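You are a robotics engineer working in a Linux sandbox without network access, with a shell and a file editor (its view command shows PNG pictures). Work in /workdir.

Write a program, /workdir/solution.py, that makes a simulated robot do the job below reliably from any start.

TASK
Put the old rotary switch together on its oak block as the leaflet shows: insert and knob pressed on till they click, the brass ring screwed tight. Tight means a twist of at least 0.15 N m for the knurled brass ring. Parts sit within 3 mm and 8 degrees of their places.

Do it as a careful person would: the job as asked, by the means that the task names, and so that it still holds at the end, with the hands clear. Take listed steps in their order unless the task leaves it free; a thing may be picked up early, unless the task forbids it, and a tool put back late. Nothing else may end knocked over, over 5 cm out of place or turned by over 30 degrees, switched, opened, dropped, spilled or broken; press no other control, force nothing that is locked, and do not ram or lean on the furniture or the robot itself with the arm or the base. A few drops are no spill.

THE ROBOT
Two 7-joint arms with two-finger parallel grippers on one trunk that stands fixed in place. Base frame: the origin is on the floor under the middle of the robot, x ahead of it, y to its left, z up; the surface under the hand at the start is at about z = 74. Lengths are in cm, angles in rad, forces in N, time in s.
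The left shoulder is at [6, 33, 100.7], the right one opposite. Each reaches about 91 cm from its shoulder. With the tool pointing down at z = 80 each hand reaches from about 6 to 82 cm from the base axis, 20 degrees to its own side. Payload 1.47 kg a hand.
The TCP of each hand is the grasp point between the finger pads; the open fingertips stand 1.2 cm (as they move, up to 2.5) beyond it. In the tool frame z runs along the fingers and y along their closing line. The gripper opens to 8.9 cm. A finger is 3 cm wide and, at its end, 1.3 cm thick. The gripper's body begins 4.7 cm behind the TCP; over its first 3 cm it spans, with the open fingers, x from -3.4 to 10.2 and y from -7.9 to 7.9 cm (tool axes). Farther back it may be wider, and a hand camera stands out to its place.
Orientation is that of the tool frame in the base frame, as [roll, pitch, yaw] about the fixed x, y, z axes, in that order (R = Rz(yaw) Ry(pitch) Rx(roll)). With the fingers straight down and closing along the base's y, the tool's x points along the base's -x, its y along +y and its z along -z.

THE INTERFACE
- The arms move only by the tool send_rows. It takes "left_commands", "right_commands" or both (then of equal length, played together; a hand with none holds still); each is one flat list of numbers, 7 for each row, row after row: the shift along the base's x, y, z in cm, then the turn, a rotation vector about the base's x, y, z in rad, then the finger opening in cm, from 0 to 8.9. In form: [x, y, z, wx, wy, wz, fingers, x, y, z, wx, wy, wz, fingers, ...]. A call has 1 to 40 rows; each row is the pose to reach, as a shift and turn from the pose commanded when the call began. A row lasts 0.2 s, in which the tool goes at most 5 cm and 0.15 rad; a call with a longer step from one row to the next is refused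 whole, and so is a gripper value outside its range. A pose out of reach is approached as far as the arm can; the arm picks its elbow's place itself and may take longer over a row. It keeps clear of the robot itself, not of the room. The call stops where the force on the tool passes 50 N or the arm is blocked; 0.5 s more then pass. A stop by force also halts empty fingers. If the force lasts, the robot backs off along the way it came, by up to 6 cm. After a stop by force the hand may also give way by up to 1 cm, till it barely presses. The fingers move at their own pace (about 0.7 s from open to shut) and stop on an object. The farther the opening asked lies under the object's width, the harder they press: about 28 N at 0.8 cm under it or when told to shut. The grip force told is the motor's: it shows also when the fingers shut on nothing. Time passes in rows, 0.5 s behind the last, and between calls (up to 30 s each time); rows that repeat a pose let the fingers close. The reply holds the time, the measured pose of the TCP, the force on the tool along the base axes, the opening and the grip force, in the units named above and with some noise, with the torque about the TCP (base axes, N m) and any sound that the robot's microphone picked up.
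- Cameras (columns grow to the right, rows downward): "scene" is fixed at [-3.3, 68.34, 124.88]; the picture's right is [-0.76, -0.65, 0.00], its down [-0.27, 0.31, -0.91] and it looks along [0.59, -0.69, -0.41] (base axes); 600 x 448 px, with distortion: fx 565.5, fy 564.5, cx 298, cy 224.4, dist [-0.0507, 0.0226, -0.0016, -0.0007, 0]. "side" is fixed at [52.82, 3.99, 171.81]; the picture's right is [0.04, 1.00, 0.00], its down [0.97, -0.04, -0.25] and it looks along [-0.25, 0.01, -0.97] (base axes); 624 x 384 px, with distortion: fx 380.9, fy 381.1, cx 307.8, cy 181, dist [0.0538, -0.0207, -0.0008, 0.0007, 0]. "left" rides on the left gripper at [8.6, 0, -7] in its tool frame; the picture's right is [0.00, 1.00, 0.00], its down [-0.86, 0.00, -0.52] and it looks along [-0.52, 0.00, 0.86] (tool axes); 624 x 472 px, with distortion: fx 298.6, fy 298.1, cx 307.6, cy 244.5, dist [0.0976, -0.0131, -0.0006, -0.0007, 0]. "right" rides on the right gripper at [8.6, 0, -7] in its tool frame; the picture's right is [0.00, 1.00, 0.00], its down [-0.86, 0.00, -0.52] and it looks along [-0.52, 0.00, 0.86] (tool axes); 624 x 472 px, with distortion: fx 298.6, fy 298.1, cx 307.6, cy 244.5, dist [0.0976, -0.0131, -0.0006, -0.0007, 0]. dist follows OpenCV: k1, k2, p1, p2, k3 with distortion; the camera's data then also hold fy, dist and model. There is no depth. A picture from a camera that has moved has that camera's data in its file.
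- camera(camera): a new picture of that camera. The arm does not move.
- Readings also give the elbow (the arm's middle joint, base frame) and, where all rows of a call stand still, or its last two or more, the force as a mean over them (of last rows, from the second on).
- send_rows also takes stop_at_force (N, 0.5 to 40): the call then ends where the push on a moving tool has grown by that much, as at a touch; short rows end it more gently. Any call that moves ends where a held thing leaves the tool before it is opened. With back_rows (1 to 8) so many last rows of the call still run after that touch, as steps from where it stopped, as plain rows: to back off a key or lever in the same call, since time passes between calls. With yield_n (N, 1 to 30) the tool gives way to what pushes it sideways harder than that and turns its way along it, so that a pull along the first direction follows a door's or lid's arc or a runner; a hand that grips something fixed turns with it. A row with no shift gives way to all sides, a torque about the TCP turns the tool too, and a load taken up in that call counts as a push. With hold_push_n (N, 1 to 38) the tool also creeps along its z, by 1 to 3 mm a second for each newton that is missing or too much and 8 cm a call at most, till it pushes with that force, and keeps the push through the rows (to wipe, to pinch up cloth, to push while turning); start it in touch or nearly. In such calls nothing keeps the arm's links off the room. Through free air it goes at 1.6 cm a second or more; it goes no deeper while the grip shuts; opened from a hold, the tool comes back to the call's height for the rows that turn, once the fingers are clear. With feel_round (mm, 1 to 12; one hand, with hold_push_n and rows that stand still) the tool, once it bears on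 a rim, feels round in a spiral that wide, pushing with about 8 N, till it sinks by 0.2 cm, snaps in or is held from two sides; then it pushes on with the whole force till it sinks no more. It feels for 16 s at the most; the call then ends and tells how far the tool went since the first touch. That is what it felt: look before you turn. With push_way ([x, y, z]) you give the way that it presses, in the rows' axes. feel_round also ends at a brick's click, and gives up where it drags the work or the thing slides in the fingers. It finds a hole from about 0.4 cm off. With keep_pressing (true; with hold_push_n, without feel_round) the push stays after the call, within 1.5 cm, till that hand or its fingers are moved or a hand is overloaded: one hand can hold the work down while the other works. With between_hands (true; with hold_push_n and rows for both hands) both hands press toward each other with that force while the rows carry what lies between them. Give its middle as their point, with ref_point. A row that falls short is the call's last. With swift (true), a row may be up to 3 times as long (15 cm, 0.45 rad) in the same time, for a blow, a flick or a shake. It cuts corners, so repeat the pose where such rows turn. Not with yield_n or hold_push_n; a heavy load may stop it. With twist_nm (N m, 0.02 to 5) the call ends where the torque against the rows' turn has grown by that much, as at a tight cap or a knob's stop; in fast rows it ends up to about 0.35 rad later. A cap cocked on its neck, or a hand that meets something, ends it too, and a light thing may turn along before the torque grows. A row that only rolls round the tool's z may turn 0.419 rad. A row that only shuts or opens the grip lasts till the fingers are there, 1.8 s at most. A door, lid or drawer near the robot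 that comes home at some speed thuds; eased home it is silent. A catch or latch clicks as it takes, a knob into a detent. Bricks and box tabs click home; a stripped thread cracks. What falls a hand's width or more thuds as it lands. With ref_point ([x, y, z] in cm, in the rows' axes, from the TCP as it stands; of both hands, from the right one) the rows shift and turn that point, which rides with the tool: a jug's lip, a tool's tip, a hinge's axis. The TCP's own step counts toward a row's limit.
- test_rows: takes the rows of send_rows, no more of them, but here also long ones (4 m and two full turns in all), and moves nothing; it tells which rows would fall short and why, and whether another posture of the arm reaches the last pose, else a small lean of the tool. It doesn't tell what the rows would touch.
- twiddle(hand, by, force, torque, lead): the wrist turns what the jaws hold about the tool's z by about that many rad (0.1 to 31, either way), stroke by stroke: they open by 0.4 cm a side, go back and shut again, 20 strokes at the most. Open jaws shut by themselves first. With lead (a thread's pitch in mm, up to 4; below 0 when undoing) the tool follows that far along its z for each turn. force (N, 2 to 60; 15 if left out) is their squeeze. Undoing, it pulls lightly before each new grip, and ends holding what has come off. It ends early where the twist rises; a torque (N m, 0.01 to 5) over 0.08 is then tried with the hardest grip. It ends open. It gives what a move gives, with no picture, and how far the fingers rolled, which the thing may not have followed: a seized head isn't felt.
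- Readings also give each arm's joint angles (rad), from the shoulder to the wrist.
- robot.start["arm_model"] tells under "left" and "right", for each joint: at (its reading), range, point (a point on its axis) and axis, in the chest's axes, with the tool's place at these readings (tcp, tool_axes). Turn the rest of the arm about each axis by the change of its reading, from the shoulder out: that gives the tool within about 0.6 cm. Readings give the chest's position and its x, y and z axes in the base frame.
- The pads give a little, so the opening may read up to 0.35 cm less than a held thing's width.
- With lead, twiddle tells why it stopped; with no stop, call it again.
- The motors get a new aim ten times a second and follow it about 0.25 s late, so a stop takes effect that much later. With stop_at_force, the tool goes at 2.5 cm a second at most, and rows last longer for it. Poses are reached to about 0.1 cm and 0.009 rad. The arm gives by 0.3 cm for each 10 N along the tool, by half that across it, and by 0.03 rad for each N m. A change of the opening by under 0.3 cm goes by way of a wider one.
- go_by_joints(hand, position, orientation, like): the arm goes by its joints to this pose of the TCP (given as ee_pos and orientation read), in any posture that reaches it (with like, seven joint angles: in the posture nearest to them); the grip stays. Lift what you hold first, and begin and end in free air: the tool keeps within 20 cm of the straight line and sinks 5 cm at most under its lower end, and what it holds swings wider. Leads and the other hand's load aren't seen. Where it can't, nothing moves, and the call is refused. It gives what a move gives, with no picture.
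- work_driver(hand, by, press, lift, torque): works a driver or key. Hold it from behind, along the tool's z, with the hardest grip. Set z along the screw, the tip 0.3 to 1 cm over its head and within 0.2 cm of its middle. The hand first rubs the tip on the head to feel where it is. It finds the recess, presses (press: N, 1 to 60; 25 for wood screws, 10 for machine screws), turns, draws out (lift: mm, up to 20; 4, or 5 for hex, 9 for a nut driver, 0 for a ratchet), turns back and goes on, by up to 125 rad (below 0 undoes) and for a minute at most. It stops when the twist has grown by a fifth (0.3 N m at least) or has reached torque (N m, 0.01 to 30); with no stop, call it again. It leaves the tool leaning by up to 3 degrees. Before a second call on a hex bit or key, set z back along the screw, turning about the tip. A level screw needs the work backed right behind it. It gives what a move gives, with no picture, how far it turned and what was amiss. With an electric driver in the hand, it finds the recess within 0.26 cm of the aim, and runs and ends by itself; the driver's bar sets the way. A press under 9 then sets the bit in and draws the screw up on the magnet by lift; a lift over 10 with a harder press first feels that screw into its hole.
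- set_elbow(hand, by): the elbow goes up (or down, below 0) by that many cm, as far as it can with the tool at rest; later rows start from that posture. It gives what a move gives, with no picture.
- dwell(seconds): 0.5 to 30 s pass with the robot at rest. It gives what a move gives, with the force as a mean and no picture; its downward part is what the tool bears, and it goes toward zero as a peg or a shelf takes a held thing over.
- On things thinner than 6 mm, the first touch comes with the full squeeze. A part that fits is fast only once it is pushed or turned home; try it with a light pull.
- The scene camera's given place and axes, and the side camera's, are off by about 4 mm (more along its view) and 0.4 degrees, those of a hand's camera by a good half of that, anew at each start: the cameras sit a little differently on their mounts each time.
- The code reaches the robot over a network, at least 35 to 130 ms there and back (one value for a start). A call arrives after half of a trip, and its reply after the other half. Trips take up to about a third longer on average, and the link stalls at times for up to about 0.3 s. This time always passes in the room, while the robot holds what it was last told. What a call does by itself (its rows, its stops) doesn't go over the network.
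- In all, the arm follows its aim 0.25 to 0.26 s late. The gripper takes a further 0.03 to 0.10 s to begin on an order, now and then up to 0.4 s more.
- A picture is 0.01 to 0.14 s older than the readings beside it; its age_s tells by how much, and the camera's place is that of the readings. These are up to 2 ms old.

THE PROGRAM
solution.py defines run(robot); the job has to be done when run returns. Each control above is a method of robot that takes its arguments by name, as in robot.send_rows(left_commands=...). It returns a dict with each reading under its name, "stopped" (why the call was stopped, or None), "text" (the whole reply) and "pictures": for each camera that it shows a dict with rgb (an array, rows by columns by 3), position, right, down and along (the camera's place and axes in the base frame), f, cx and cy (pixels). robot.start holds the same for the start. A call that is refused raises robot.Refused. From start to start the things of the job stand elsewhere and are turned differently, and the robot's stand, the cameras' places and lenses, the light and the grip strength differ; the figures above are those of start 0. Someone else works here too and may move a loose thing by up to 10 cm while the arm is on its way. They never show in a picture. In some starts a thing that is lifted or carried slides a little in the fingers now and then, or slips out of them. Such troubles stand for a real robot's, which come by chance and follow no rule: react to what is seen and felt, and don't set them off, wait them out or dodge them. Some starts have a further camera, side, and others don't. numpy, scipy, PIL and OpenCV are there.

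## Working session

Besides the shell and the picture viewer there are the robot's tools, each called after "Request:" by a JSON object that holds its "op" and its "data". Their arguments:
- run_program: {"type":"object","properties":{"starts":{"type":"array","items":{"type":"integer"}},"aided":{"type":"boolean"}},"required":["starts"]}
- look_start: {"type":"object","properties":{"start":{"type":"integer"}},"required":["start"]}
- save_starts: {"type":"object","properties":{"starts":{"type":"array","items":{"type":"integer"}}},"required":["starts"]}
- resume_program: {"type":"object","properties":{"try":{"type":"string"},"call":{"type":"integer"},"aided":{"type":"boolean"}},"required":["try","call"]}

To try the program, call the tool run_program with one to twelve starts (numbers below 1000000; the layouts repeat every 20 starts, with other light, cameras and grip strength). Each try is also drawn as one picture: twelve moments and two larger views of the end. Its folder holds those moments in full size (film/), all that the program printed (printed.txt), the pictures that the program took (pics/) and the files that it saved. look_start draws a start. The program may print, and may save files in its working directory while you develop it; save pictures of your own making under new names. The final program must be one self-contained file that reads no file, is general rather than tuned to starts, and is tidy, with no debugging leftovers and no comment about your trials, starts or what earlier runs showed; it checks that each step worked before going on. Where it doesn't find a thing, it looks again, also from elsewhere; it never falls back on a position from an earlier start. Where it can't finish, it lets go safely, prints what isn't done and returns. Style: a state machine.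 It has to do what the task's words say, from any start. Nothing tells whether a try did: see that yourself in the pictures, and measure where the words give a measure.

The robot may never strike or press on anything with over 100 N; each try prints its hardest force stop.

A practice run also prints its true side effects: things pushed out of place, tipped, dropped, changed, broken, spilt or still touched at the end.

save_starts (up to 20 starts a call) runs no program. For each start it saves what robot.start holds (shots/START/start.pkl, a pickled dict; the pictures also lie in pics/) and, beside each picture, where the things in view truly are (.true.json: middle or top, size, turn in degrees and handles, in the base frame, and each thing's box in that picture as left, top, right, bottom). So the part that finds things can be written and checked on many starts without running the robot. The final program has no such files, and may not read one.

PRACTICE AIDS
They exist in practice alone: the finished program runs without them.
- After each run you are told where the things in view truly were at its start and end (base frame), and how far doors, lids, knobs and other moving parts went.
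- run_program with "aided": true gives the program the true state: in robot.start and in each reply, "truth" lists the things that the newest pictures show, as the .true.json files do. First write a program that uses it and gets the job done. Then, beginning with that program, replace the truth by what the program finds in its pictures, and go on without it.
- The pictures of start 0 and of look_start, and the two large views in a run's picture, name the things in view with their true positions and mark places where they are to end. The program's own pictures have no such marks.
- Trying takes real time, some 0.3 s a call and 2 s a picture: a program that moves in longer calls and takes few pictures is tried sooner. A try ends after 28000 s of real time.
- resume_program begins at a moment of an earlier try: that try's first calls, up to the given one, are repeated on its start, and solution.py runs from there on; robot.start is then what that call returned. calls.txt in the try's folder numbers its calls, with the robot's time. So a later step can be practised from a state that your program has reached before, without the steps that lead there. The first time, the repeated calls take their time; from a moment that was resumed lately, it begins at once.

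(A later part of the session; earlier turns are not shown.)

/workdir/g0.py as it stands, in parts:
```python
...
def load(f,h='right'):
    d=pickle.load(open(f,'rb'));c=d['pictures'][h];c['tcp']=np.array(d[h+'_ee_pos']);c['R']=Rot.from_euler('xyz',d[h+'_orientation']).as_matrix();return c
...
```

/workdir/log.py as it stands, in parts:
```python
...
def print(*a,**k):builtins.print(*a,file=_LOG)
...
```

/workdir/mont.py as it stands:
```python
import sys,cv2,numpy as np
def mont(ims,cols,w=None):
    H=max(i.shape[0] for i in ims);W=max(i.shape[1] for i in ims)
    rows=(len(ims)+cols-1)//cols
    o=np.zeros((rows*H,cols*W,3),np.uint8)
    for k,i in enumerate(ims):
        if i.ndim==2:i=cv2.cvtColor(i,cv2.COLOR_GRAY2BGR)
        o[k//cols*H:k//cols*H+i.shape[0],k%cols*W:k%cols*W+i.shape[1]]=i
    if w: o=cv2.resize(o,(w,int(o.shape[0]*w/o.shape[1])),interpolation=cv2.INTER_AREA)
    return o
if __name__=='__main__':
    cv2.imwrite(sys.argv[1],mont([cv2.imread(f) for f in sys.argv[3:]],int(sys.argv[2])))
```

```bash
cd /workdir && cat exp5.py log.py st.py t6.py; sed -n '/^class Hand/,$p' core.py
```

```text
GRIP={'insert':(4.6,.35),'cover':(5.3,.35),'ring':(2.55,.2),'knob':(1.0,1.0)}
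SEAT={'insert':2.0,'cover':2.0,'ring':4.7,'knob':5.6}
ENTRY={'insert':3.1,'cover':6.9,'ring':6.9,'knob':6.9}
def spheres(opening):
    w=opening/2
    half=[(0,w+.6,.6,1.8),(0,w+1.3,-2.8,1.9),(0,2.2,-7,3.4),(0,1.8,-12,3.8),(0,7,-6.2,2.1)]
    return np.array(half+[(x,-y,z,r) for x,y,z,r in half]+[(0,0,-17,4.2),(0,0,-23,5.5),(9,0,-7.9,2.3),(5.5,0,-10.5,1.3),(-4.4,0,-9.7,2.2)])
def reach(H,p):return np.linalg.norm(p[:2]-H.shoulder)
def park(H):
    if getattr(H,'parked',False):return
    p=H.pose
    if p.p[2]<96:H.move(Pose([*p.p[:2],97],p.R))
    H.move(pointing_down([32,33*H.side,104],-.7*H.side));H.parked=True
def aim(H,c,yaw,lean,dist):
    q=pointing_down([0,0,0],yaw,lean)
    return Pose(np.array(c)-q(H.mount([0,0,dist])),q.R)
def use(HH,H,B,on):
    park([h for h in HH if h is not H][0]);H.parked=False
    if getattr(H,'cal',False):return
    c=B['block']([1.5,0,2]);V=[];s=np.sign(H.wrist_now)
    for w,lean,d in [(2.5,0,20),(1.5,.35,23),(0.5,0,20),(1.2,-.25,20)]:
        H.move(aim(H,c,H.bearing(c)+np.pi+s*w,lean,d),8.9);V.append(H.look())
    m0=H.mount
    b,q=fit(V,on,B,freedom=(1,1,.003,1e-4,1e-4,.5),reaches=(14,10,6,4,3,2),calibrate=True);B.update(b)
    d=m0.inverse()@H.mount;H.cal=True
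    print('cal',q,np.round(d.p,3),np.round(rotvec(d.R),4),B['block'])
def best_yaw(H,p,yaws,B=None,n=None):
    ok=[y for y in yaws if abs(H.wrist(pointing_down(p,y)))<WRIST_RANGE]
    def cost(y):
        c=abs(wrap(y))*.3+2*max(0,abs(H.wrist(pointing_down(p,y)))-2.1)
        if B:
            w=GRIP[n][0]/2+1
            F=upright(p,y)(box((-1.5,0,1.5),(-w-1.3,-w,w,w+1.3),(0,)))
            for k,b in B.items():
                if k==n:continue
                l=b.inverse()(F)[:,:2]
                d=np.linalg.norm(np.maximum(abs(l-[4.3,0])-[7.7,2.9],0),axis=1) if k=='block' else np.linalg.norm(l,axis=1)-{'insert':2.3,'cover':2.7,'ring':1.3,'knob':2}[k]
                c+=3*max(0,1.5-d.min())
        return c
    return min(ok,key=cost)
def fetch(H,B,n):
    w,tipz=GRIP[n]
    for attempt in range(3):
        B[n]=true_poses(H.reading).get(n,B[n])
        yaws=[B[n].yaw,B[n].yaw+np.pi] if n=='knob' else list(np.arange(0,6.28,.2))
        if n=='insert':yaws=[B[n].yaw+np.pi/2+k*np.pi+e for k in(0,1) for e in(-.6,-.3,0,.3,.6)]
        y=best_yaw(H,B[n].p,yaws,B,n)
        if H.pose.p[2]<87:H.shift([0,0,88-H.pose.p[2]])
        H.move(pointing_down([*B[n].p[:2],88],y),w+2)
        b,q=fit([H.look()],[n],B,reaches=(10,6,4,2));print(n,'above',q,b[n])
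        if q<.45:continue
        B.update(b)
        if n=='knob':y=y+wrap(B[n].yaw-y,np.pi)
        g=pointing_down([*B[n].p[:2],TABLE+tipz+fingertip(w)],y)
        H.move(g.shifted([0,0,6]))
        if not H.move(g,step=.5,stop_at_force=4):continue
        H.settle(g,.1,2)
        b,q=fit([H.look()],[n],B);print(n,'at grasp',q,b[n])
        if q<.45:continue
        B.update(b)
        H.grip(max(0,w-1.5))
        b,q=fit([H.look()],[n],B);B.update(b);held=H.pose.inverse()@B[n];print(n,'gripped',q,held)
        return held
def inhand(H,v,B,n,held):
    best=None
    for dz in(0,.4,-.4,.8,-.8,1.2):
        b=dict(B);b[n]=H.pose@held.shifted([0,0,dz])
        b,q=fit([v],[n],b,freedom=(.5,.05,1,.01,.1,.1),axes=H.pose.R,reaches=(6,4,2))
        if best is None or q>best[0]+.03:best=(q,H.pose.inverse()@b[n])
    print(n,'inhand',*best)
    return best[1]
def place(H,B,n,held,on):
    for z in(1,3,6,9.2):
        if not H.shift([0,0,TABLE+z-(H.pose@held).p[2]]):return False
    by=B['block'].yaw;rel=(H.pose@held).yaw-H.pose.yaw
    y=best_yaw(H,B['block'].p,[by-rel,by-rel+np.pi] if n in('insert','knob') else list(np.arange(0,6.28,.2)))
    g=pointing_down([0,0,0],y);g.p=B['block']([0,0,9.2])-g(held.p)
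    if not H.move(g):return False
    if n=='insert':H.shift([0,0,-3])
    for k in range(2):
        v=H.look();held=inhand(H,v,B,n,held);B[n]=H.pose@held
        b,q=fit([v],on,B,reaches=(10,6,4,2));B.update(b);print('target',q,B['block'])
        dy=wrap(B['block'].yaw-B[n].yaw,np.pi) if n in('insert','knob') else 0
        g=pointing_down([0,0,0],H.pose.yaw+dy);g.p=B['block']([0,0,SEAT[n]])-g(held.p)
        pre=g.shifted([0,0,ENTRY[n]-SEAT[n]+.5])
        H.move(pre,step=1.5);H.settle(pre,.06 if k else 1,6)
    print('goal',g)
    H.shift([0,0,g.p[2]-.4-H.pose.p[2]],step=.15,stop_at_force=4);print('depth',H.pose.p[2]-g.p[2])
    if n in('insert','knob'):
        for k in range(8):
            H.shift([0,0,-.15],step=.1);print('depth',round(H.pose.p[2]-g.p[2],2))
            if H.read('contact_force')[2]>18:break
        H.shift([0,0,H.read('contact_force')[2]*.03])
    H.grip(GRIP[n][0]+1.6)
    H.shift([0,0,8]);B[n]=B['block']@upright([0,0,SEAT[n]+(.6 if n=='ring' else 0)])
    v=H.look()
    b,q=fit([v],on,B);B.update(b);B[n]=B['block']@upright([0,0,SEAT[n]+(.6 if n=='ring' else 0)])
    b,q2=fit([v],[n],B,freedom=(.05,.05,1,1e-4,1e-4,.3));print('after',q,q2,B['block'].inverse()@b[n])
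    return True
def screw(H,B,on,robot):
    hi,lo=2.1,-2.1;WATCH[1:]=['insert','ring']
    c=B['block']([0,0,5+2.49]);y=H.bearing(c)+np.pi+hi
    H.move(pointing_down(c+[0,0,4],y),3.8)
    b,q=fit([H.look()],on,B);B.update(b);print('axis',q,B['block'])
    c=B['block']([0,0,5+2.49]);g=pointing_down(c,y)
    H.move(g,step=.5,stop_at_force=4)
    total=0
    for stroke in range(14):
        H.grip(0);y0=H.wrist_now
        n=int((hi-lo)/.25)+1
        r=H.send([[0]*7]*3+[[0,0,0,0,0,-t,0] for t in np.linspace(0,hi-lo,n+1)[1:]],twist_nm=.1,hold_push_n=7)
        total+=y0-H.wrist_now;print('turned',total/6.283)
        H.grip(3.8)
        if not r and total>25:break
        H.move(g)
    B['ring']=B['block']@upright([0,0,4.7])
    for push in(10,13,16):
        H.move(pointing_down(c+[0,0,3],H.bearing(c)+np.pi+1.5))
        b,q=fit([H.look()],on,B,reaches=(14,10,6,4,2),freedom=(.3,.3,1e-4,1e-4,1e-4,1));B.update(b);print('axis',q,B['block'])
        c=B['block']([0,0,5.15+2.49]);g=pointing_down(c,H.aim.yaw)
        H.move(g,step=.5,stop_at_force=4);H.grip(0)
        H.send([[0]*7]*6,hold_push_n=push)
        for k in range(9):
            H.send([[0,0,0,0,0,-.04,0]]+[[0,0,0,0,0,-.08,0]]*3,hold_push_n=push)
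        H.grip(3.8)
    H.shift([0,0,8])
LIMIT=.3
def run(robot):
    HH=[Hand(robot,'left'),Hand(robot,'right')]
    B=true_poses(robot.start);on=['block']
    for n in('insert','cover','ring','knob'):
        WATCH[1:]=[n];print('=====',n)
        for attempt in range(2):
            H=min(HH,key=lambda h:max(reach(h,B[n].p),reach(h,B['block'].p))-(8 if getattr(h,'cal',0) else 0)*(max(reach(h,B[n].p),reach(h,B['block'].p))<68))
            use(HH,H,B,on)
            held=fetch(H,B,n)
            if held is None:return
            if place(H,B,n,held,on):break
            print('LOST');robot.dwell(seconds=1);H.look();H.shift([0,0,3])
        on.append(n)
        if n=='ring':screw(H,B,on,robot);B[n]=B['block']@upright([0,0,SEAT[n]])

import pickle,sys,builtins
_LOG=open('log.txt','w',buffering=1)
def say(*a):builtins.print(*a);print(*a)
def print(*a,**k):builtins.print(*a,file=_LOG)
NAMES={'oak switch block':'block','porcelain switch insert':'insert','round switch cover':'cover','knurled brass ring':'ring','cream wing knob':'knob'}
def true_poses(r):
    o={}
    for t in r.get('truth') or []:
        if t['name'] in NAMES:
            n=NAMES[t['name']];a=np.radians(t['yaw']);c=np.array(t['centre'],float);c[2]=t['foot_top_z'][0]
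            if n=='block': c[:2]-=4.3*np.array([np.cos(a),np.sin(a)])
            o[n]=upright(c,a);o[n].tl=t['tilt']
    return o
WATCH=['block'];NPIC=[0];NCALL=[0]
def who():
    f=sys._getframe(2);o=[]
    while f and len(o)<2:
        if f.f_code.co_name not in('move','shift','grip','settle','send','_send','_look','look','<listcomp>','<genexpr>','<lambda>'):o.append(f.f_code.co_name)
        f=f.f_back
    return '<'.join(o)
def show(tag,H):
    r=H.reading
    extra=[l for l in r['text'].split('\n') if not l.startswith(('left_','right_','chest','time','left joints','right joints'))]
    T=true_poses(r);tr=''
    for n in WATCH:
        if n in T:
            q=T[n];tr+=f" {n}={np.round(q.p,2).tolist()}/{np.degrees(q.yaw):.0f}/{q.tl}"
            if n!='block' and np.linalg.norm(q.p-H.pose.p)<7:tr+=f" inhand={np.round(H.pose.inverse()(q.p),2).tolist()}"
    p=H.pose
    print(f"  [{r['time']:.0f}] {H.name[0]} {tag} {np.round(p.p,2).tolist()} y{np.degrees(p.yaw):.0f} F{H.read('contact_force').tolist()} Tz{H.read('wrist_torque')[2]} o{H.opening} E{np.round(H.read('elbow')).astype(int).tolist()} j{H.read('joint angles')[6]:.1f}{tr}",'|' if extra else '',*extra)
_s0,_l0=Hand.send,Hand.look
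def _send(H,rows,**o):
    r=_s0(H,rows,**o);show(who(),H);return r
def _look(H):
    v=_l0(H);tag=f'v{NPIC[0]:03d}';NPIC[0]+=1;v.tag=tag
    pickle.dump(dict(rgb=v.rgb,f=v.f[0],fy=v.f[1],cx=v.centre[0],cy=v.centre[1],dist=v.dist,tool=(v.tool.p,v.tool.R),mount=(H.mount.p,H.mount.R),opening=v.opening,hand=H.name,truth=H.reading.get('truth'),who=who(),watch=list(WATCH)),open(tag+'.pkl','wb'))
    print('  LOOK',tag,who())
    return v
Hand.send,Hand.look=_send,_look

def resumed(robot):
    s=dict(robot.start)
    s['arm_model']={'left':{'point':[[6,33,0]]},'right':{'point':[[6,-33,0]]}}
    s['pictures']={h:robot.camera(camera=h)['pictures'][h] for h in('left','right')}
    if 'right_ee_pos' not in s: s.update({k:v for k,v in robot.dwell(seconds=.5).items() if k!='pictures'})
    robot.start=s
import pickle,json,glob,numpy as np,cv2
import off
from scipy.spatial.transform import Rotation
def start_views(M,s):
    d=pickle.load(open(f'shots/{s}/start.pkl','rb'));T={}
    for f in glob.glob(f'shots/{s}/pics/*.true.json'):
        j=json.load(open(f))
        for t in (j if isinstance(j,list) else j.get('things',j)):T[t['name']]=t
    V=[]
    for h in('left','right'):
        p=d['pictures'][h];tool=M.Pose(d[h+'_ee_pos'],Rotation.from_euler('xyz',d[h+'_orientation']).as_matrix())
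        cam=M.Pose(p['position'],Rotation.from_matrix(np.c_[p['right'],p['down'],p['along']]).as_matrix())
        V.append(M.View(p,off.FH(tool.inverse()@cam),tool,d[h+'_opening']))
    return V,off.tposes(M,T.values()),T
import sol as M, st, numpy as np, cv2, time
from mont import mont
t0=time.time();n=0;E={};maps=[]
for s in range(20):
    V,B,T=st.start_views(M,s);line=''
    S0=M.Scene()
    for v in V:
        S=M.Scene();S0.note_table(v)
        for k in M.SHAPES:
            ok=S.search(v,k);n+=1
            pts=B[k](np.vstack([p.points for p in M.SHAPES[k]]));vis=(v.inside(v.project(pts))&~v.hidden(pts,{})).mean()
            if ok:
                e=np.linalg.norm(S.bodies[k].p-B[k].p);ey=np.degrees(M.wrap(S.bodies[k].yaw-B[k].yaw,2*np.pi if k=='block' else np.pi)) if k in('block','knob','insert') else 0
                E.setdefault(k,[]).append((e,abs(ey),S.last[0]))
                if e>1 or abs(ey)>10:line+=f' BAD {k} e{e:.1f} y{ey:.0f} vis{vis:.1f} {S.last}'
            elif vis>.9:line+=f' MISS {k} {S.last}'
            elif S.last[0]>.5:line+=f' near {k} vis{vis:.1f} {S.last}'
    maps.append(np.clip(S0.room*25,0,200).astype(np.uint8)+55*S0.bare.astype(np.uint8))
    if line:print(s,line)
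print((time.time()-t0)/n)
for k in E:print(k,len(E[k]),np.round(np.percentile(E[k],[0,50,100],axis=0).T,2).tolist())
cv2.imwrite('tmp/g.png',mont(maps,5,1500))
class Hand:
    def __init__(self, robot, name):
        self.robot, self.name, self.reading = robot, name, robot.start
        self.side = 1 if name == "left" else -1
        self.shoulder = np.array(robot.start["arm_model"][name]["point"][0][:2])
        self.aim, self.asked = self.pose, min(8.9, self.opening)
        picture = robot.start["pictures"][name]
        axes = Rotation.from_matrix(np.c_[picture["right"], picture["down"], picture["along"]]).as_matrix()
        self.mount = self.pose.inverse() @ Pose(picture["position"], axes)

    def read(self, what):
        return np.array(self.reading[f"{self.name}_{what}"], float)

    @property
    def pose(self):
        return Pose(self.read("ee_pos"), Rotation.from_euler("xyz", self.read("orientation")).as_matrix())

    @property
    def opening(self):
        return float(self.read("opening"))

    def bearing(self, p):
        return float(np.arctan2(p[1] - self.shoulder[1], p[0] - self.shoulder[0]))

    def wrist(self, pose):
        return wrap(pose.yaw - self.bearing(pose.p) - np.pi)

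    @property
    def wrist_now(self):
        joint = self.side * self.read("joint angles")[6]
        return joint + wrap(self.wrist(self.aim) - joint)

    def send(self, rows, **options):
        """Play rows and keep track of the commanded pose, which the readings show only with some play."""
        flat = [float(v) for row in rows for v in row]
        self.reading = self.robot.send_rows(**{self.name + "_commands": flat}, **options)
        self.asked = flat[-1]
        aim = Pose(self.aim.p + flat[-7:-4], rot(flat[-4:-1]) @ self.aim.R)
        gap = self.pose.p - GIVE * self.read("contact_force") - aim.p
        share = 1.0 if self.reading["stopped"] or "hold_push_n" in options or np.linalg.norm(gap) > 0.6 else 0.4
        self.aim = Pose(aim.p + share * gap, rot(share * rotvec(self.pose.R @ aim.R.T)) @ aim.R)
        return not self.reading["stopped"]

    def path(self, goal, step=3.5):
        """Poses on the straight way to the goal, the wrist turning the way that its range allows."""
        start, w0, w1 = self.aim, self.wrist_now, self.wrist(goal)
        lean0, lean1 = (rotvec(rot(-UP * q.yaw) @ q.R @ DOWN) for q in (start, goal))

        def between(t):
            p = start.p + t * (goal.p - start.p)
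            yaw = self.bearing(p) + np.pi + w0 + t * (w1 - w0)
            return Pose(p, rot(UP * yaw) @ rot(lean0 + t * (lean1 - lean0)) @ DOWN)

        fine = [between(t) for t in np.linspace(0, 1, 21)]
        turn = max(np.linalg.norm(rotvec(b.R @ a.R.T)) for a, b in zip(fine, fine[1:])) * 20
        n = int(max(np.linalg.norm(goal.p - start.p) / step, turn / 0.135)) + 1
        return [between(t) for t in np.linspace(0, 1, n + 1)[1:]] + [goal]

    def move(self, goal, opening=None, step=3.5, **options):
        for _ in range(6):
            path = self.path(goal, step)
            if not self.send(rows_between(self.aim, path[:22], self.asked if opening is None else opening), **options):
                return False
            if len(path) <= 23:
                break
        return np.linalg.norm(self.pose.p - goal.p) < 0.8

    def shifted(self, by):
        return Pose(self.p + by, self.R)

    @property
    def yaw(self):
        return float(np.arctan2(-self.R[0, 1], self.R[1, 1]))

    @property
    def tilt(self):
        return float(np.arccos(min(1.0, abs(self.R[2, 2]))))

    def __repr__(self):
        return f"<{np.round(self.p, 3)} yaw {np.degrees(self.yaw):.1f} z {np.round(np.degrees(self.R[:2, 2]), 1)}>"


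def upright(p, yaw=0.0):
    return Pose(p, rot(UP * yaw))


def pointing_down(p, yaw, lean=0.0):
    return Pose(p, rot(UP * yaw) @ rot([0, lean, 0]) @ DOWN)


def lathe(profile, x=0.0, facets=48):
    a = np.arange(facets) * 2 * np.pi / facets
    return np.vstack([np.c_[x + r * np.cos(a), r * np.sin(a), np.full(facets, z)] for r, z in profile])


def box(xs, ys, zs):
    return np.array([[x, y, z] for x in xs for y in ys for z in zs], float)


class Piece:
    def __init__(self, points, colour, traced=True, hole=False):
        self.points, self.colour, self.traced, self.hole = points, colour, traced, hole
        self.planes = None if hole else np.unique(ConvexHull(points).equations.round(6), axis=0)

    def hides(self, eye, points):
        a = self.planes[:, :3] @ eye + self.planes[:, 3] + 0.012
        b = (points - eye) @ self.planes[:, :3].T
        t = -a / np.where(abs(b) < 1e-9, 1e-9, b)
        return np.where(b < 0, t, 0).max(1) < np.minimum(np.where(b >= 0, t, 1).min(1), 0.995)


def hole(radius, z, x=0.0):
    return Piece(lathe([(radius, z)], x, 32), "hole", hole=True)


def block_shape():
    body = np.vstack([box((-3.4, 11.8), (-2.77, 2.77), (0.13, 1.87)), box((-3.27, 11.67), (-2.9, 2.9), (0.13, 1.87)),
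                      box((-3.27, 11.67), (-2.77, 2.77), (0, 2.0))])
    pin = [(0.19, 2.0), (0.19, 2.8), (0.15, 2.98), (0.06, 3.1)]
    return [Piece(body, "oak"), hole(0.49, 2.0), Piece(box((3.9, 12.0), (-0.5, 0.5), (2.0, 3.0)), "steel", False),
            *(Piece(lathe(pin, x, 12), "brass") for x in (-1.5, 1.5))]


def insert_shape():
    blade = np.vstack([box((-0.35, 0.35), (-0.14, 0.14), (3.62, 4.7)), box((-0.23, 0.23), (-0.04, 0.04), (4.89,))])
    return [Piece(lathe([(2.25, 0), (2.3, 0.05), (2.3, 1.53), (2.25, 1.58)]), "white"),
            Piece(lathe([(1.1, 1.58), (1.1, 2.3)]), "white", False),
            Piece(lathe([(0.69, 2.3), (0.69, 3.62)]), "brass"), Piece(blade, "steel"),
            hole(0.228, 1.58, -1.51), hole(0.228, 1.58, 1.51)]


def cover_shape():
    dome = [(1.5 + 1.13 * np.cos(t), 1.42 + 1.28 * np.sin(t)) for t in np.linspace(0, np.pi / 2, 7)]
    return [Piece(lathe([(2.7, 0)] + dome), "brown"), hole(0.748, 2.7)]


def ring_shape():
    return [Piece(lathe([(1.24, 0), (1.297, 0.06), (1.297, 0.84), (1.24, 0.9)]), "brass"), hole(0.728, 0.9)]


def knob_shape():
    side = [(1.42, 0.6, 0.08), (2.0, 1.3, 0.08), (2.0, 2.09, -0.08), (1.6, 2.49, -0.08)]
    wing = [box((-x, x), (-0.42, 0.42), (z,)) for x, z, _ in side]
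    wing += [box((0.08 - x, x - 0.08), (-0.5, 0.5), (z + inward,)) for x, z, inward in side]
    return [Piece(np.vstack(wing), "cream"), Piece(lathe([(1.09, 0), (1.09, 0.58), (0.7, 1.0)]), "cream")]


SHAPES = {"block": block_shape(), "insert": insert_shape(), "cover": cover_shape(), "ring": ring_shape(),
          "knob": knob_shape()}


def fingertip(opening):
    return np.sqrt(5.5 ** 2 - (opening / 2 - 0.9) ** 2) - 3.0


def finger_shape(opening):
    pieces, tip, inner = [], fingertip(opening), opening / 2
    for s in (-1, 1):
        pad = box((-1.6, 1.6), (s * (inner - 0.08), s * (inner + 1.5)), (tip - 5.5, tip + 0.1))
        link = np.vstack([box((-2, 2), (s * inner, s * (inner + 3.4)), (tip - 6, tip - 4.4)),
                          box((-2, 2), (s * 1.0, s * 6.0), (-6,))])
        pieces += [Piece(pad, "black", False), Piece(link, "black", False)]
    return pieces


class View:
    def __init__(self, picture, hand, tool, opening):
        self.rgb, self.hand, self.tool, self.opening = picture["rgb"], hand, tool, opening
        self.f = np.array([picture["f"], picture.get("fy", picture["f"])])
        self.centre = np.array([picture["cx"], picture["cy"]])
        self.dist = np.array(picture.get("dist", np.zeros(5)), float)
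        r, g, b = self.rgb.astype(np.float32).transpose(2, 0, 1)
        self.channels = np.dstack([(r + g + b) / 3, 2 * (r - g), g - b])
        self.fingers = finger_shape(opening)

    @property
    def camera(self):
        return self.tool @ self.hand.mount

    def pixels(self, local):
        x, y = (local[:, :2] / np.maximum(local[:, 2:], 0.1)).T
        k1, k2, p1, p2, k3 = self.dist
        r2 = np.minimum(x * x + y * y, 3.0)
        s = 1 + r2 * (k1 + r2 * (k2 + r2 * k3))
        bent = np.c_[x * s + 2 * p1 * x * y + p2 * (r2 + 2 * x * x), y * s + p1 * (r2 + 2 * y * y) + 2 * p2 * x * y]
        return bent * self.f + self.centre

    def project(self, points):
        return self.pixels(self.camera.inverse()(np.atleast_2d(points)))

    def inside(self, uv, margin=4):
        size = np.array(self.rgb.shape[1::-1])
        return ((uv > margin) & (uv < size - 1 - margin)).all(1)

    def hidden(self, points, bodies, own=None):
        out = np.zeros(len(points), bool)
        for pieces, pose in [(self.fingers, self.tool)] + [(SHAPES[n], p) for n, p in bodies.items()]:
            back = pose.inverse()
            eye, local = back(self.camera.p), back(points)
            for piece in pieces:
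                if not piece.hole and piece is not own:
                    out |= piece.hides(eye, local)
        return out

    def outline(self, name, bodies, step=2.5):
        pose, found = bodies[name], []
        to_camera = self.camera.inverse() @ pose
        for piece in SHAPES[name]:
            if not piece.traced:
                continue
            local = to_camera(piece.points)
            flat = (local[:, :2] / np.maximum(local[:, 2:], 0.1) * self.f).astype(np.float32)
            a = cv2.convexHull(flat, returnPoints=False).ravel()
            b = np.roll(a, -1)
            length = np.linalg.norm(flat[b] - flat[a], axis=1)
            run = np.r_[0, np.cumsum(length)]
            at = np.arange(0.5, min(run[-1], 3000), step)
            k = np.searchsorted(run, at, "right") - 1
            along = piece.points[b[k]] - piece.points[a[k]]
            points = piece.points[a[k]] + along * ((at - run[k]) / length[k])[:, None]
            along /= np.linalg.norm(along, axis=1, keepdims=True)
            found.append(np.c_[points, along][~self.hidden(pose(points), bodies, piece)])
        points, along = np.hsplit(np.vstack(found), 2)
        uv = self.pixels(to_camera(points))
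        t = self.pixels(to_camera(points + 0.01 * along)) - uv
        t /= np.linalg.norm(t, axis=1, keepdims=True) + 1e-9
        keep = self.inside(uv)
        return points[keep], uv[keep], np.c_[t[:, 1], -t[:, 0]][keep]

    def edges(self, uv, normal, reach):
        s = np.arange(-reach - 2, reach + 2.01, 0.5)
        across = uv[:, None] + s[:, None] * normal[:, None]
        side = np.c_[-normal[:, 1], normal[:, 0]][:, None]
        profile = sum(cv2.remap(self.channels, (across + k * side).astype(np.float32), None, cv2.INTER_CUBIC,
                                borderMode=cv2.BORDER_REPLICATE) for k in (-1, 0, 1)) / 3
        slope = 2 * np.linalg.norm(gaussian_filter1d(profile, 1.2, axis=1, order=1), axis=2)
        peak = np.zeros(slope.shape, bool)
        peak[:, 4:-4] = (slope[:, 4:-4] >= slope[:, 3:-5]) & (slope[:, 4:-4] > slope[:, 5:-3])
        score = np.where(peak, slope * np.exp(-0.5 * (s / reach) ** 2), 0)
        i, row = np.clip(score.argmax(1), 1, len(s) - 2), np.arange(len(uv))
        a, b, c = slope[row, i - 1], slope[row, i], slope[row, i + 1]
        return s[i] + 0.25 * (a - c) / np.minimum(a - 2 * b + c, -1e-6), score.max(1) > 3


ON_TABLE = (1.0, 1.0, 1e-4, 1e-4, 1e-4, 0.5)


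def fit(views, names, bodies, freedom=ON_TABLE, reaches=(8, 5, 3, 2), calibrate=False, axes=np.eye(3)):
    """Move the named bodies as one until their outlines lie on the pictures' edges."""
    bodies, hand = dict(bodies), views[0].hand
    prior = 1 / np.r_[freedom, [0.4] * 3, [0.006] * 3][:12 if calibrate else 6] ** 2
    moved, quality = np.zeros(len(prior)), 0.0
    for reach in reaches:
        matches, count = [], 0
        for view in views:
            for name in names:
                points, uv, normal = view.outline(name, bodies)
                if len(points):
                    offset, seen = view.edges(uv, normal, reach)
                    matches.append((view, name, points[seen], (uv + offset[:, None] * normal)[seen], normal[seen]))
                    count += len(points)
        if count < 20:
            return bodies, 0.0
        for _ in range(4):
            pivot, rows, errors = bodies[names[0]].p, [], []
            for view, name, points, target, normal in matches:
                camera, world = view.camera, bodies[name](points)
                local = camera.inverse()(world)
                uv = view.pixels(local)
                g = np.stack([((view.pixels(local + e) - uv) * normal).sum(1) for e in np.eye(3) * 1e-4], 1) / 1e-4
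                w = g @ camera.R.T
                rows.append(np.c_[w @ axes, np.cross(world - pivot, w) @ axes, -g, np.cross(g, local)])
                errors.append(((uv - target) * normal).sum(1))
            J, error = np.vstack(rows)[:, :len(prior)], np.concatenate(errors)
            weight = 1 / (1 + (error / max(0.4, reach / 5)) ** 2)
            step = -np.linalg.solve(J.T @ (J * weight[:, None]) + np.diag(prior), J.T @ (weight * error) + prior * moved)
            moved += step
            turn = rot(axes @ step[3:6])
            motion = Pose(pivot + axes @ step[:3] - turn @ pivot, turn)
            bodies.update({name: motion @ bodies[name] for name in names})
            if calibrate:
                hand.mount = hand.mount @ Pose(step[6:9], rot(step[9:]))
            quality = float((abs(error) < 1.5).sum() / count)
    return bodies, quality


def rows_between(base, poses, opening):
    return [[*(q.p - base.p), *rotvec(q.R @ base.R.T), opening] for q in poses]


class Hand:
    def __init__(self, robot, name):
        self.robot, self.name, self.reading = robot, name, robot.start
        self.side = 1 if name == "left" else -1
        self.shoulder = np.array(robot.start["arm_model"][name]["point"][0][:2])
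        self.aim, self.asked = self.pose, min(8.9, self.opening)
        picture = robot.start["pictures"][name]
        axes = Rotation.from_matrix(np.c_[picture["right"], picture["down"], picture["along"]]).as_matrix()
        self.mount = self.pose.inverse() @ Pose(picture["position"], axes)

    def read(self, what):
        return np.array(self.reading[f"{self.name}_{what}"], float)

    @property
    def pose(self):
        return Pose(self.read("ee_pos"), Rotation.from_euler("xyz", self.read("orientation")).as_matrix())

    @property
    def opening(self):
        return float(self.read("opening"))

    def bearing(self, p):
        return float(np.arctan2(p[1] - self.shoulder[1], p[0] - self.shoulder[0]))

    def wrist(self, pose):
        return wrap(pose.yaw - self.bearing(pose.p) - np.pi)

    @property
    def wrist_now(self):
        joint = self.side * self.read("joint angles")[6]
        return joint + wrap(self.wrist(self.aim) - joint)

    def send(self, rows, **options):
        """Play rows and keep track of the commanded pose, which the readings show only with some play."""
        flat = [float(v) for row in rows for v in row]
        self.reading = self.robot.send_rows(**{self.name + "_commands": flat}, **options)
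        self.asked = flat[-1]
        aim = Pose(self.aim.p + flat[-7:-4], rot(flat[-4:-1]) @ self.aim.R)
        gap = self.pose.p - GIVE * self.read("contact_force") - aim.p
        share = 1.0 if self.reading["stopped"] or "hold_push_n" in options or np.linalg.norm(gap) > 0.6 else 0.4
        self.aim = Pose(aim.p + share * gap, rot(share * rotvec(self.pose.R @ aim.R.T)) @ aim.R)
        return not self.reading["stopped"]

    def path(self, goal, step=3.5):
        """Poses on the straight way to the goal, the wrist turning the way that its range allows."""
        start, w0, w1 = self.aim, self.wrist_now, self.wrist(goal)
        lean0, lean1 = (rotvec(rot(-UP * q.yaw) @ q.R @ DOWN) for q in (start, goal))

        def between(t):
            p = start.p + t * (goal.p - start.p)
            yaw = self.bearing(p) + np.pi + w0 + t * (w1 - w0)
            return Pose(p, rot(UP * yaw) @ rot(lean0 + t * (lean1 - lean0)) @ DOWN)

        fine = [between(t) for t in np.linspace(0, 1, 21)]
        turn = max(np.linalg.norm(rotvec(b.R @ a.R.T)) for a, b in zip(fine, fine[1:])) * 20
        n = int(max(np.linalg.norm(goal.p - start.p) / step, turn / 0.135)) + 1
        return [between(t) for t in np.linspace(0, 1, n + 1)[1:]] + [goal]

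    def move(self, goal, opening=None, step=3.5, **options):
        path, opening = self.path(goal, step), self.asked if opening is None else opening
        return all(self.send(rows_between(self.aim, path[i:i + 22], opening), **options)
                   for i in range(0, len(path), 22))

    def shift(self, by, step=3.5, **options):
        n = min(int(np.linalg.norm(by) / step) + 1, 38)
        return self.send([[*(np.array(by) * min(1, k / n)), 0, 0, 0, self.asked] for k in range(1, n + 3)], **options)

    def settle(self, goal, within, tries=6):
        for _ in range(tries):
            if np.linalg.norm((goal.p - self.pose.p)[:2]) < within:
                break
            self.send(rows_between(self.aim, [goal] * 2, self.asked))

    def grip(self, opening):
        return self.send([[0] * 6 + [opening]] * 2)

    def look(self):
        picture = self.robot.camera(camera=self.name)["pictures"][self.name]
        return View(picture, self, self.pose, self.opening)
```

View /workdir/tmp/g.png

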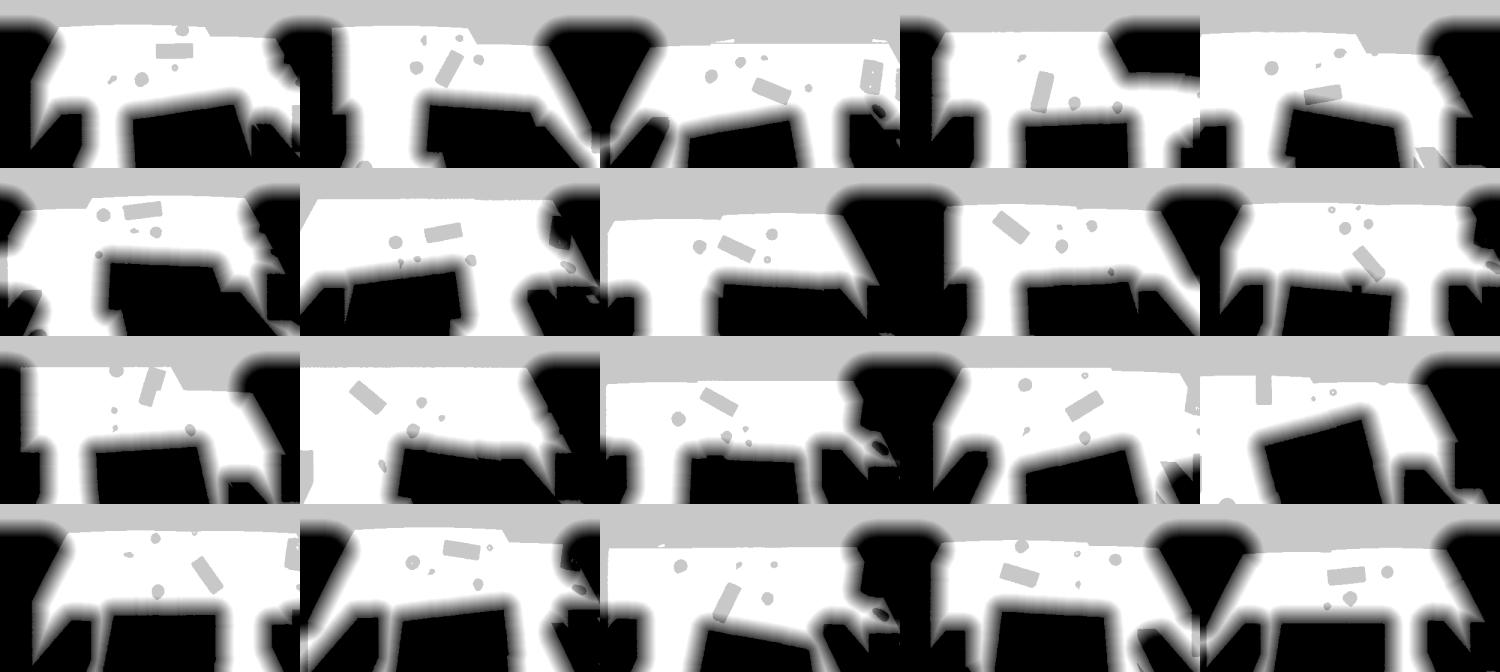

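```bash
cd /workdir && cat mont.py off.py sl.py; cat solution.py | tail -50; python -c "
import pickle,numpy as np
d=pickle.load(open('shots/0/start.pkl','rb'))
print(d.keys())
import pprint;pprint.pprint(d['arm_model'],width=200)
import cv2
from mont import mont
ims=[cv2.imread(f'shots/{s}/pics/000_scene.png') for s in range(20)]
cv2.imwrite('tmp/m.png',mont(ims,5,2000))
"
```

```text
import sys,cv2,numpy as np
def mont(ims,cols,w=None):
    H=max(i.shape[0] for i in ims);W=max(i.shape[1] for i in ims)
    rows=(len(ims)+cols-1)//cols
    o=np.zeros((rows*H,cols*W,3),np.uint8)
    for k,i in enumerate(ims):
        if i.ndim==2:i=cv2.cvtColor(i,cv2.COLOR_GRAY2BGR)
        o[k//cols*H:k//cols*H+i.shape[0],k%cols*W:k%cols*W+i.shape[1]]=i
    if w: o=cv2.resize(o,(w,int(o.shape[0]*w/o.shape[1])),interpolation=cv2.INTER_AREA)
    return o
if __name__=='__main__':
    cv2.imwrite(sys.argv[1],mont([cv2.imread(f) for f in sys.argv[3:]],int(sys.argv[2])))
import pickle,glob,sys,os
import numpy as np,cv2
from mont import mont
class FH:
    def __init__(s,m): s.mount=m
def loadv(M,f,hand=None):
    d=pickle.load(open(f,'rb'))
    h=hand or FH(M.Pose(*d['mount']))
    v=M.View(d,h,M.Pose(*d['tool']),d['opening']);v.truth=d.get('truth');v.d=d
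    return v
NAMES={'oak switch block':'block','porcelain switch insert':'insert','round switch cover':'cover','knurled brass ring':'ring','cream wing knob':'knob'}
def tposes(M,truth):
    o={}
    for t in truth:
        if t['name'] in NAMES:
            n=NAMES[t['name']];a=np.radians(t['yaw']);c=np.array(t['centre'],float);c[2]=t['foot_top_z'][0]
            if n=='block': c[:2]-=4.3*np.array([np.cos(a),np.sin(a)])
            o[n]=M.upright(c,a)
    return o
def draw(v,names,B,n=450,pad=16):
    u=np.vstack([v.outline(k,B)[1] for k in names])
    if not len(u): return np.zeros((n,n,3),np.uint8)
    lo=u.min(0);hi=u.max(0);m=(lo+hi)/2;k=n/((hi-lo).max()+pad)
    A=np.array([[k,0,n/2-k*m[0]],[0,k,n/2-k*m[1]]])
    im=cv2.warpAffine(np.ascontiguousarray(v.rgb[...,::-1]),A,(n,n),flags=cv2.INTER_CUBIC)
    for q in u: cv2.circle(im,tuple(np.round((A@[*q,1])*8).astype(int).tolist()),9,(255,0,255),-1,cv2.LINE_AA,3)
    return im
import sys,re,os
run,a,b=sys.argv[1:4];drop=sys.argv[4].split(',') if len(sys.argv)>4 else []
f=f'runs/{run}/log.txt'
if not os.path.exists(f):f=f'runs/{run}/printed.txt'
on=False
for l in open(f):
    if not on and re.search(a,l):on=True
    elif on and re.search(b,l):break
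    if not on:continue
    l=l.strip().replace('<run','').replace(', ',',');l=re.sub(r'\.0(?=[],])','',l);l=re.sub(r' +',' ',l)
    l=re.sub(r'stopped in row (\d+) \(\w+ hand\): the (\w+).*',r'STOP\1:\2',l)
    if 'E' in drop:l=re.sub(r' E\[[^]]*\] j\S+','',l)
    if 'b' in drop:l=re.sub(r'block=\[[^]]*\]/(\S+)/\S+',r'b\1',l)
    if 'h' in drop:l=re.sub(r' inhand=\S+','',l)
    if 't' in drop:l=re.sub(r'^\[\d+\] ','',l)
    if 'z' in drop:l=re.sub(r'(\w)\w+=\[[^,]*,[^,]*,([^]]*)\]',r'\1\2',l)
    if 'p' in drop:l=re.sub(r'\[[-\d.]+,[-\d.]+,([\d.]+)\] y',r'z\1 y',l)
    if 'LOOK' in l and 'L' in drop:continue
    print(l[:260])
    def path(self, goal, step=3.5):
        """Poses on the straight way to the goal, the wrist turning the way that its range allows."""
        start, w0, w1 = self.aim, self.wrist_now, self.wrist(goal)
        lean0, lean1 = (rotvec(rot(-UP * q.yaw) @ q.R @ DOWN) for q in (start, goal))

        def between(t):
            p = start.p + t * (goal.p - start.p)
            yaw = self.bearing(p) + np.pi + w0 + t * (w1 - w0)
            return Pose(p, rot(UP * yaw) @ rot(lean0 + t * (lean1 - lean0)) @ DOWN)

        fine = [between(t) for t in np.linspace(0, 1, 21)]
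        turn = max(np.linalg.norm(rotvec(b.R @ a.R.T)) for a, b in zip(fine, fine[1:])) * 20
        n = int(max(np.linalg.norm(goal.p - start.p) / step, turn / 0.135)) + 1
        return [between(t) for t in np.linspace(0, 1, n + 1)[1:]] + [goal]

    def move(self, goal, opening=None, step=3.5, **options):
        path, opening = self.path(goal, step), self.asked if opening is None else opening
        return all(self.send(rows_between(self.aim, path[i:i + 22], opening), **options)
                   for i in range(0, len(path), 22))

    def shift(self, by, step=3.5, **options):
        n = min(int(np.linalg.norm(by) / step) + 1, 38)
        return self.send([[*(np.array(by) * min(1, k / n)), 0, 0, 0, self.asked] for k in range(1, n + 3)], **options)

    def settle(self, goal, within, tries=6):
        for _ in range(tries):
            if np.linalg.norm((goal.p - self.pose.p)[:2]) < within:
                break
            self.send(rows_between(self.aim, [goal] * 2, self.asked))

    def grip(self, opening):
        return self.send([[0] * 6 + [opening]] * 2)

    def look(self):
        picture = self.robot.camera(camera=self.name)["pictures"][self.name]
        return View(picture, self, self.pose, self.opening)

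def run(robot):
    L=Hand(robot,'left');H=Hand(robot,'right')
    def go(H,g,a=None):
        j=H.read('joint angles');t=H.reading['time']
        j[[0,2,4,6]]=-H.side*H.bearing(g.p),0,0,H.side*(H.wrist(g) if a is None else a)
        try:r=robot.go_by_joints(hand=H.name,position=g.p.tolist(),orientation=Rotation.from_matrix(g.R).as_euler('xyz').tolist(),like=j.tolist())
        except robot.Refused as e:print('refused',g,e);return
        H.reading=r;H.aim=g
        print(H.name[0],np.round(g.p),f"dt{r['time']-t:.1f}",np.round(H.pose.p-g.p,2),np.round(H.read('joint angles'),2),np.round(H.read('elbow')),[l for l in r['text'].split('\n') if not l.startswith(('left_','right_','chest','time'))])
    go(L,pointing_down([32,36,104],L.bearing([32,36])+np.pi));H.reading=L.reading
    go(H,H.pose)
    for p,a,lean in(([30,-15,90],2.9,0),([30,-15,90],-2.9,0),([45,-15,86],1,0),([35,8,86],2.5,0),([35,8,86],2.5,.35),([26,-25,86],-1,-.3),([55,15,86],-1,0),([60,15,86],-1,0),([32,-34,104],0,0)):
        go(H,pointing_down(p,H.bearing(p)+np.pi+a,lean))
dict_keys(['stopped', 'text', 'time', 'left_ee_pos', 'left_orientation', 'left_contact_force', 'left_wrist_torque', 'left_opening', 'left_grip_force', 'left_joint angles', 'left_elbow', 'right_ee_pos', 'right_orientation', 'right_contact_force', 'right_wrist_torque', 'right_opening', 'right_grip_force', 'right_joint angles', 'right_elbow', 'chest position', 'chest axes', 'pictures', 'arm_model'])
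{'left': {'at': [0.6744, -0.32585, -0.26215, 2.10731, -0.08517, 1.35054, -2.69706],
          'axis': [[0.0, 0.0, -1.0], [0.6244, 0.7811, 0.0], [0.2501, -0.1999, -0.9474], [0.4113, 0.9077, -0.083], [-0.8812, 0.4193, 0.2184], [0.4297, 0.903, 0.0], [-0.0001, 0.0, 1.0]],
          'point': [[6.0, 33.0, 0.0], [6.0, 33.0, 0.0], [-1.33, 38.86, 27.76], [3.27, 36.92, 29.38], [35.26, 22.43, 29.43], [35.26, 22.43, 29.43], [42.12, 19.16, 19.74]],
          'range': [[-3.05433, 3.05433], [-2.02458, 2.05949], [-3.05433, 3.05433], [-0.05236, 3.15905], [-3.05433, 3.05433], [-1.65806, 3.10669], [-3.05433, 3.05433]],
          'slides': [False, False, False, False, False, False, False],
          'tcp': [42.13, 19.17, 4.76],
          'tool_axes': [[-1.0, -0.0004, -0.0001], [-0.0004, 1.0, 0.0], [0.0001, 0.0, -1.0]]},
 'right': {'at': [0.83095, -0.33859, -0.19181, 2.07851, -0.0644, 1.39644, -2.48099],
           'axis': [[0.0, 0.0, 1.0], [-0.7385, 0.6742, 0.0], [-0.224, -0.2453, 0.9432], [-0.6038, 0.7946, 0.0633], [0.7774, 0.6046, -0.1736], [-0.6139, 0.7894, 0.0], [-0.0001, -0.0001, -1.0]],
           'point': [[6.0, -33.0, 0.0], [6.0, -33.0, 0.0], [-0.56, -40.19, 27.64], [3.45, -37.27, 29.35], [31.45, -16.14, 31.02], [31.45, -16.14, 31.02], [37.45, -11.47, 21.32]],
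           'range': [[-3.05433, 3.05433], [-2.02458, 2.05949], [-3.05433, 3.05433], [-0.05236, 3.15905], [-3.05433, 3.05433], [-1.65806, 3.10669], [-3.05433, 3.05433]],
           'slides': [False, False, False, False, False, False, False],
           'tcp': [37.44, -11.47, 6.34],
           'tool_axes': [[-1.0, -0.0003, 0.0001], [-0.0003, 1.0, -0.0001], [-0.0001, -0.0001, -1.0]]}}
```

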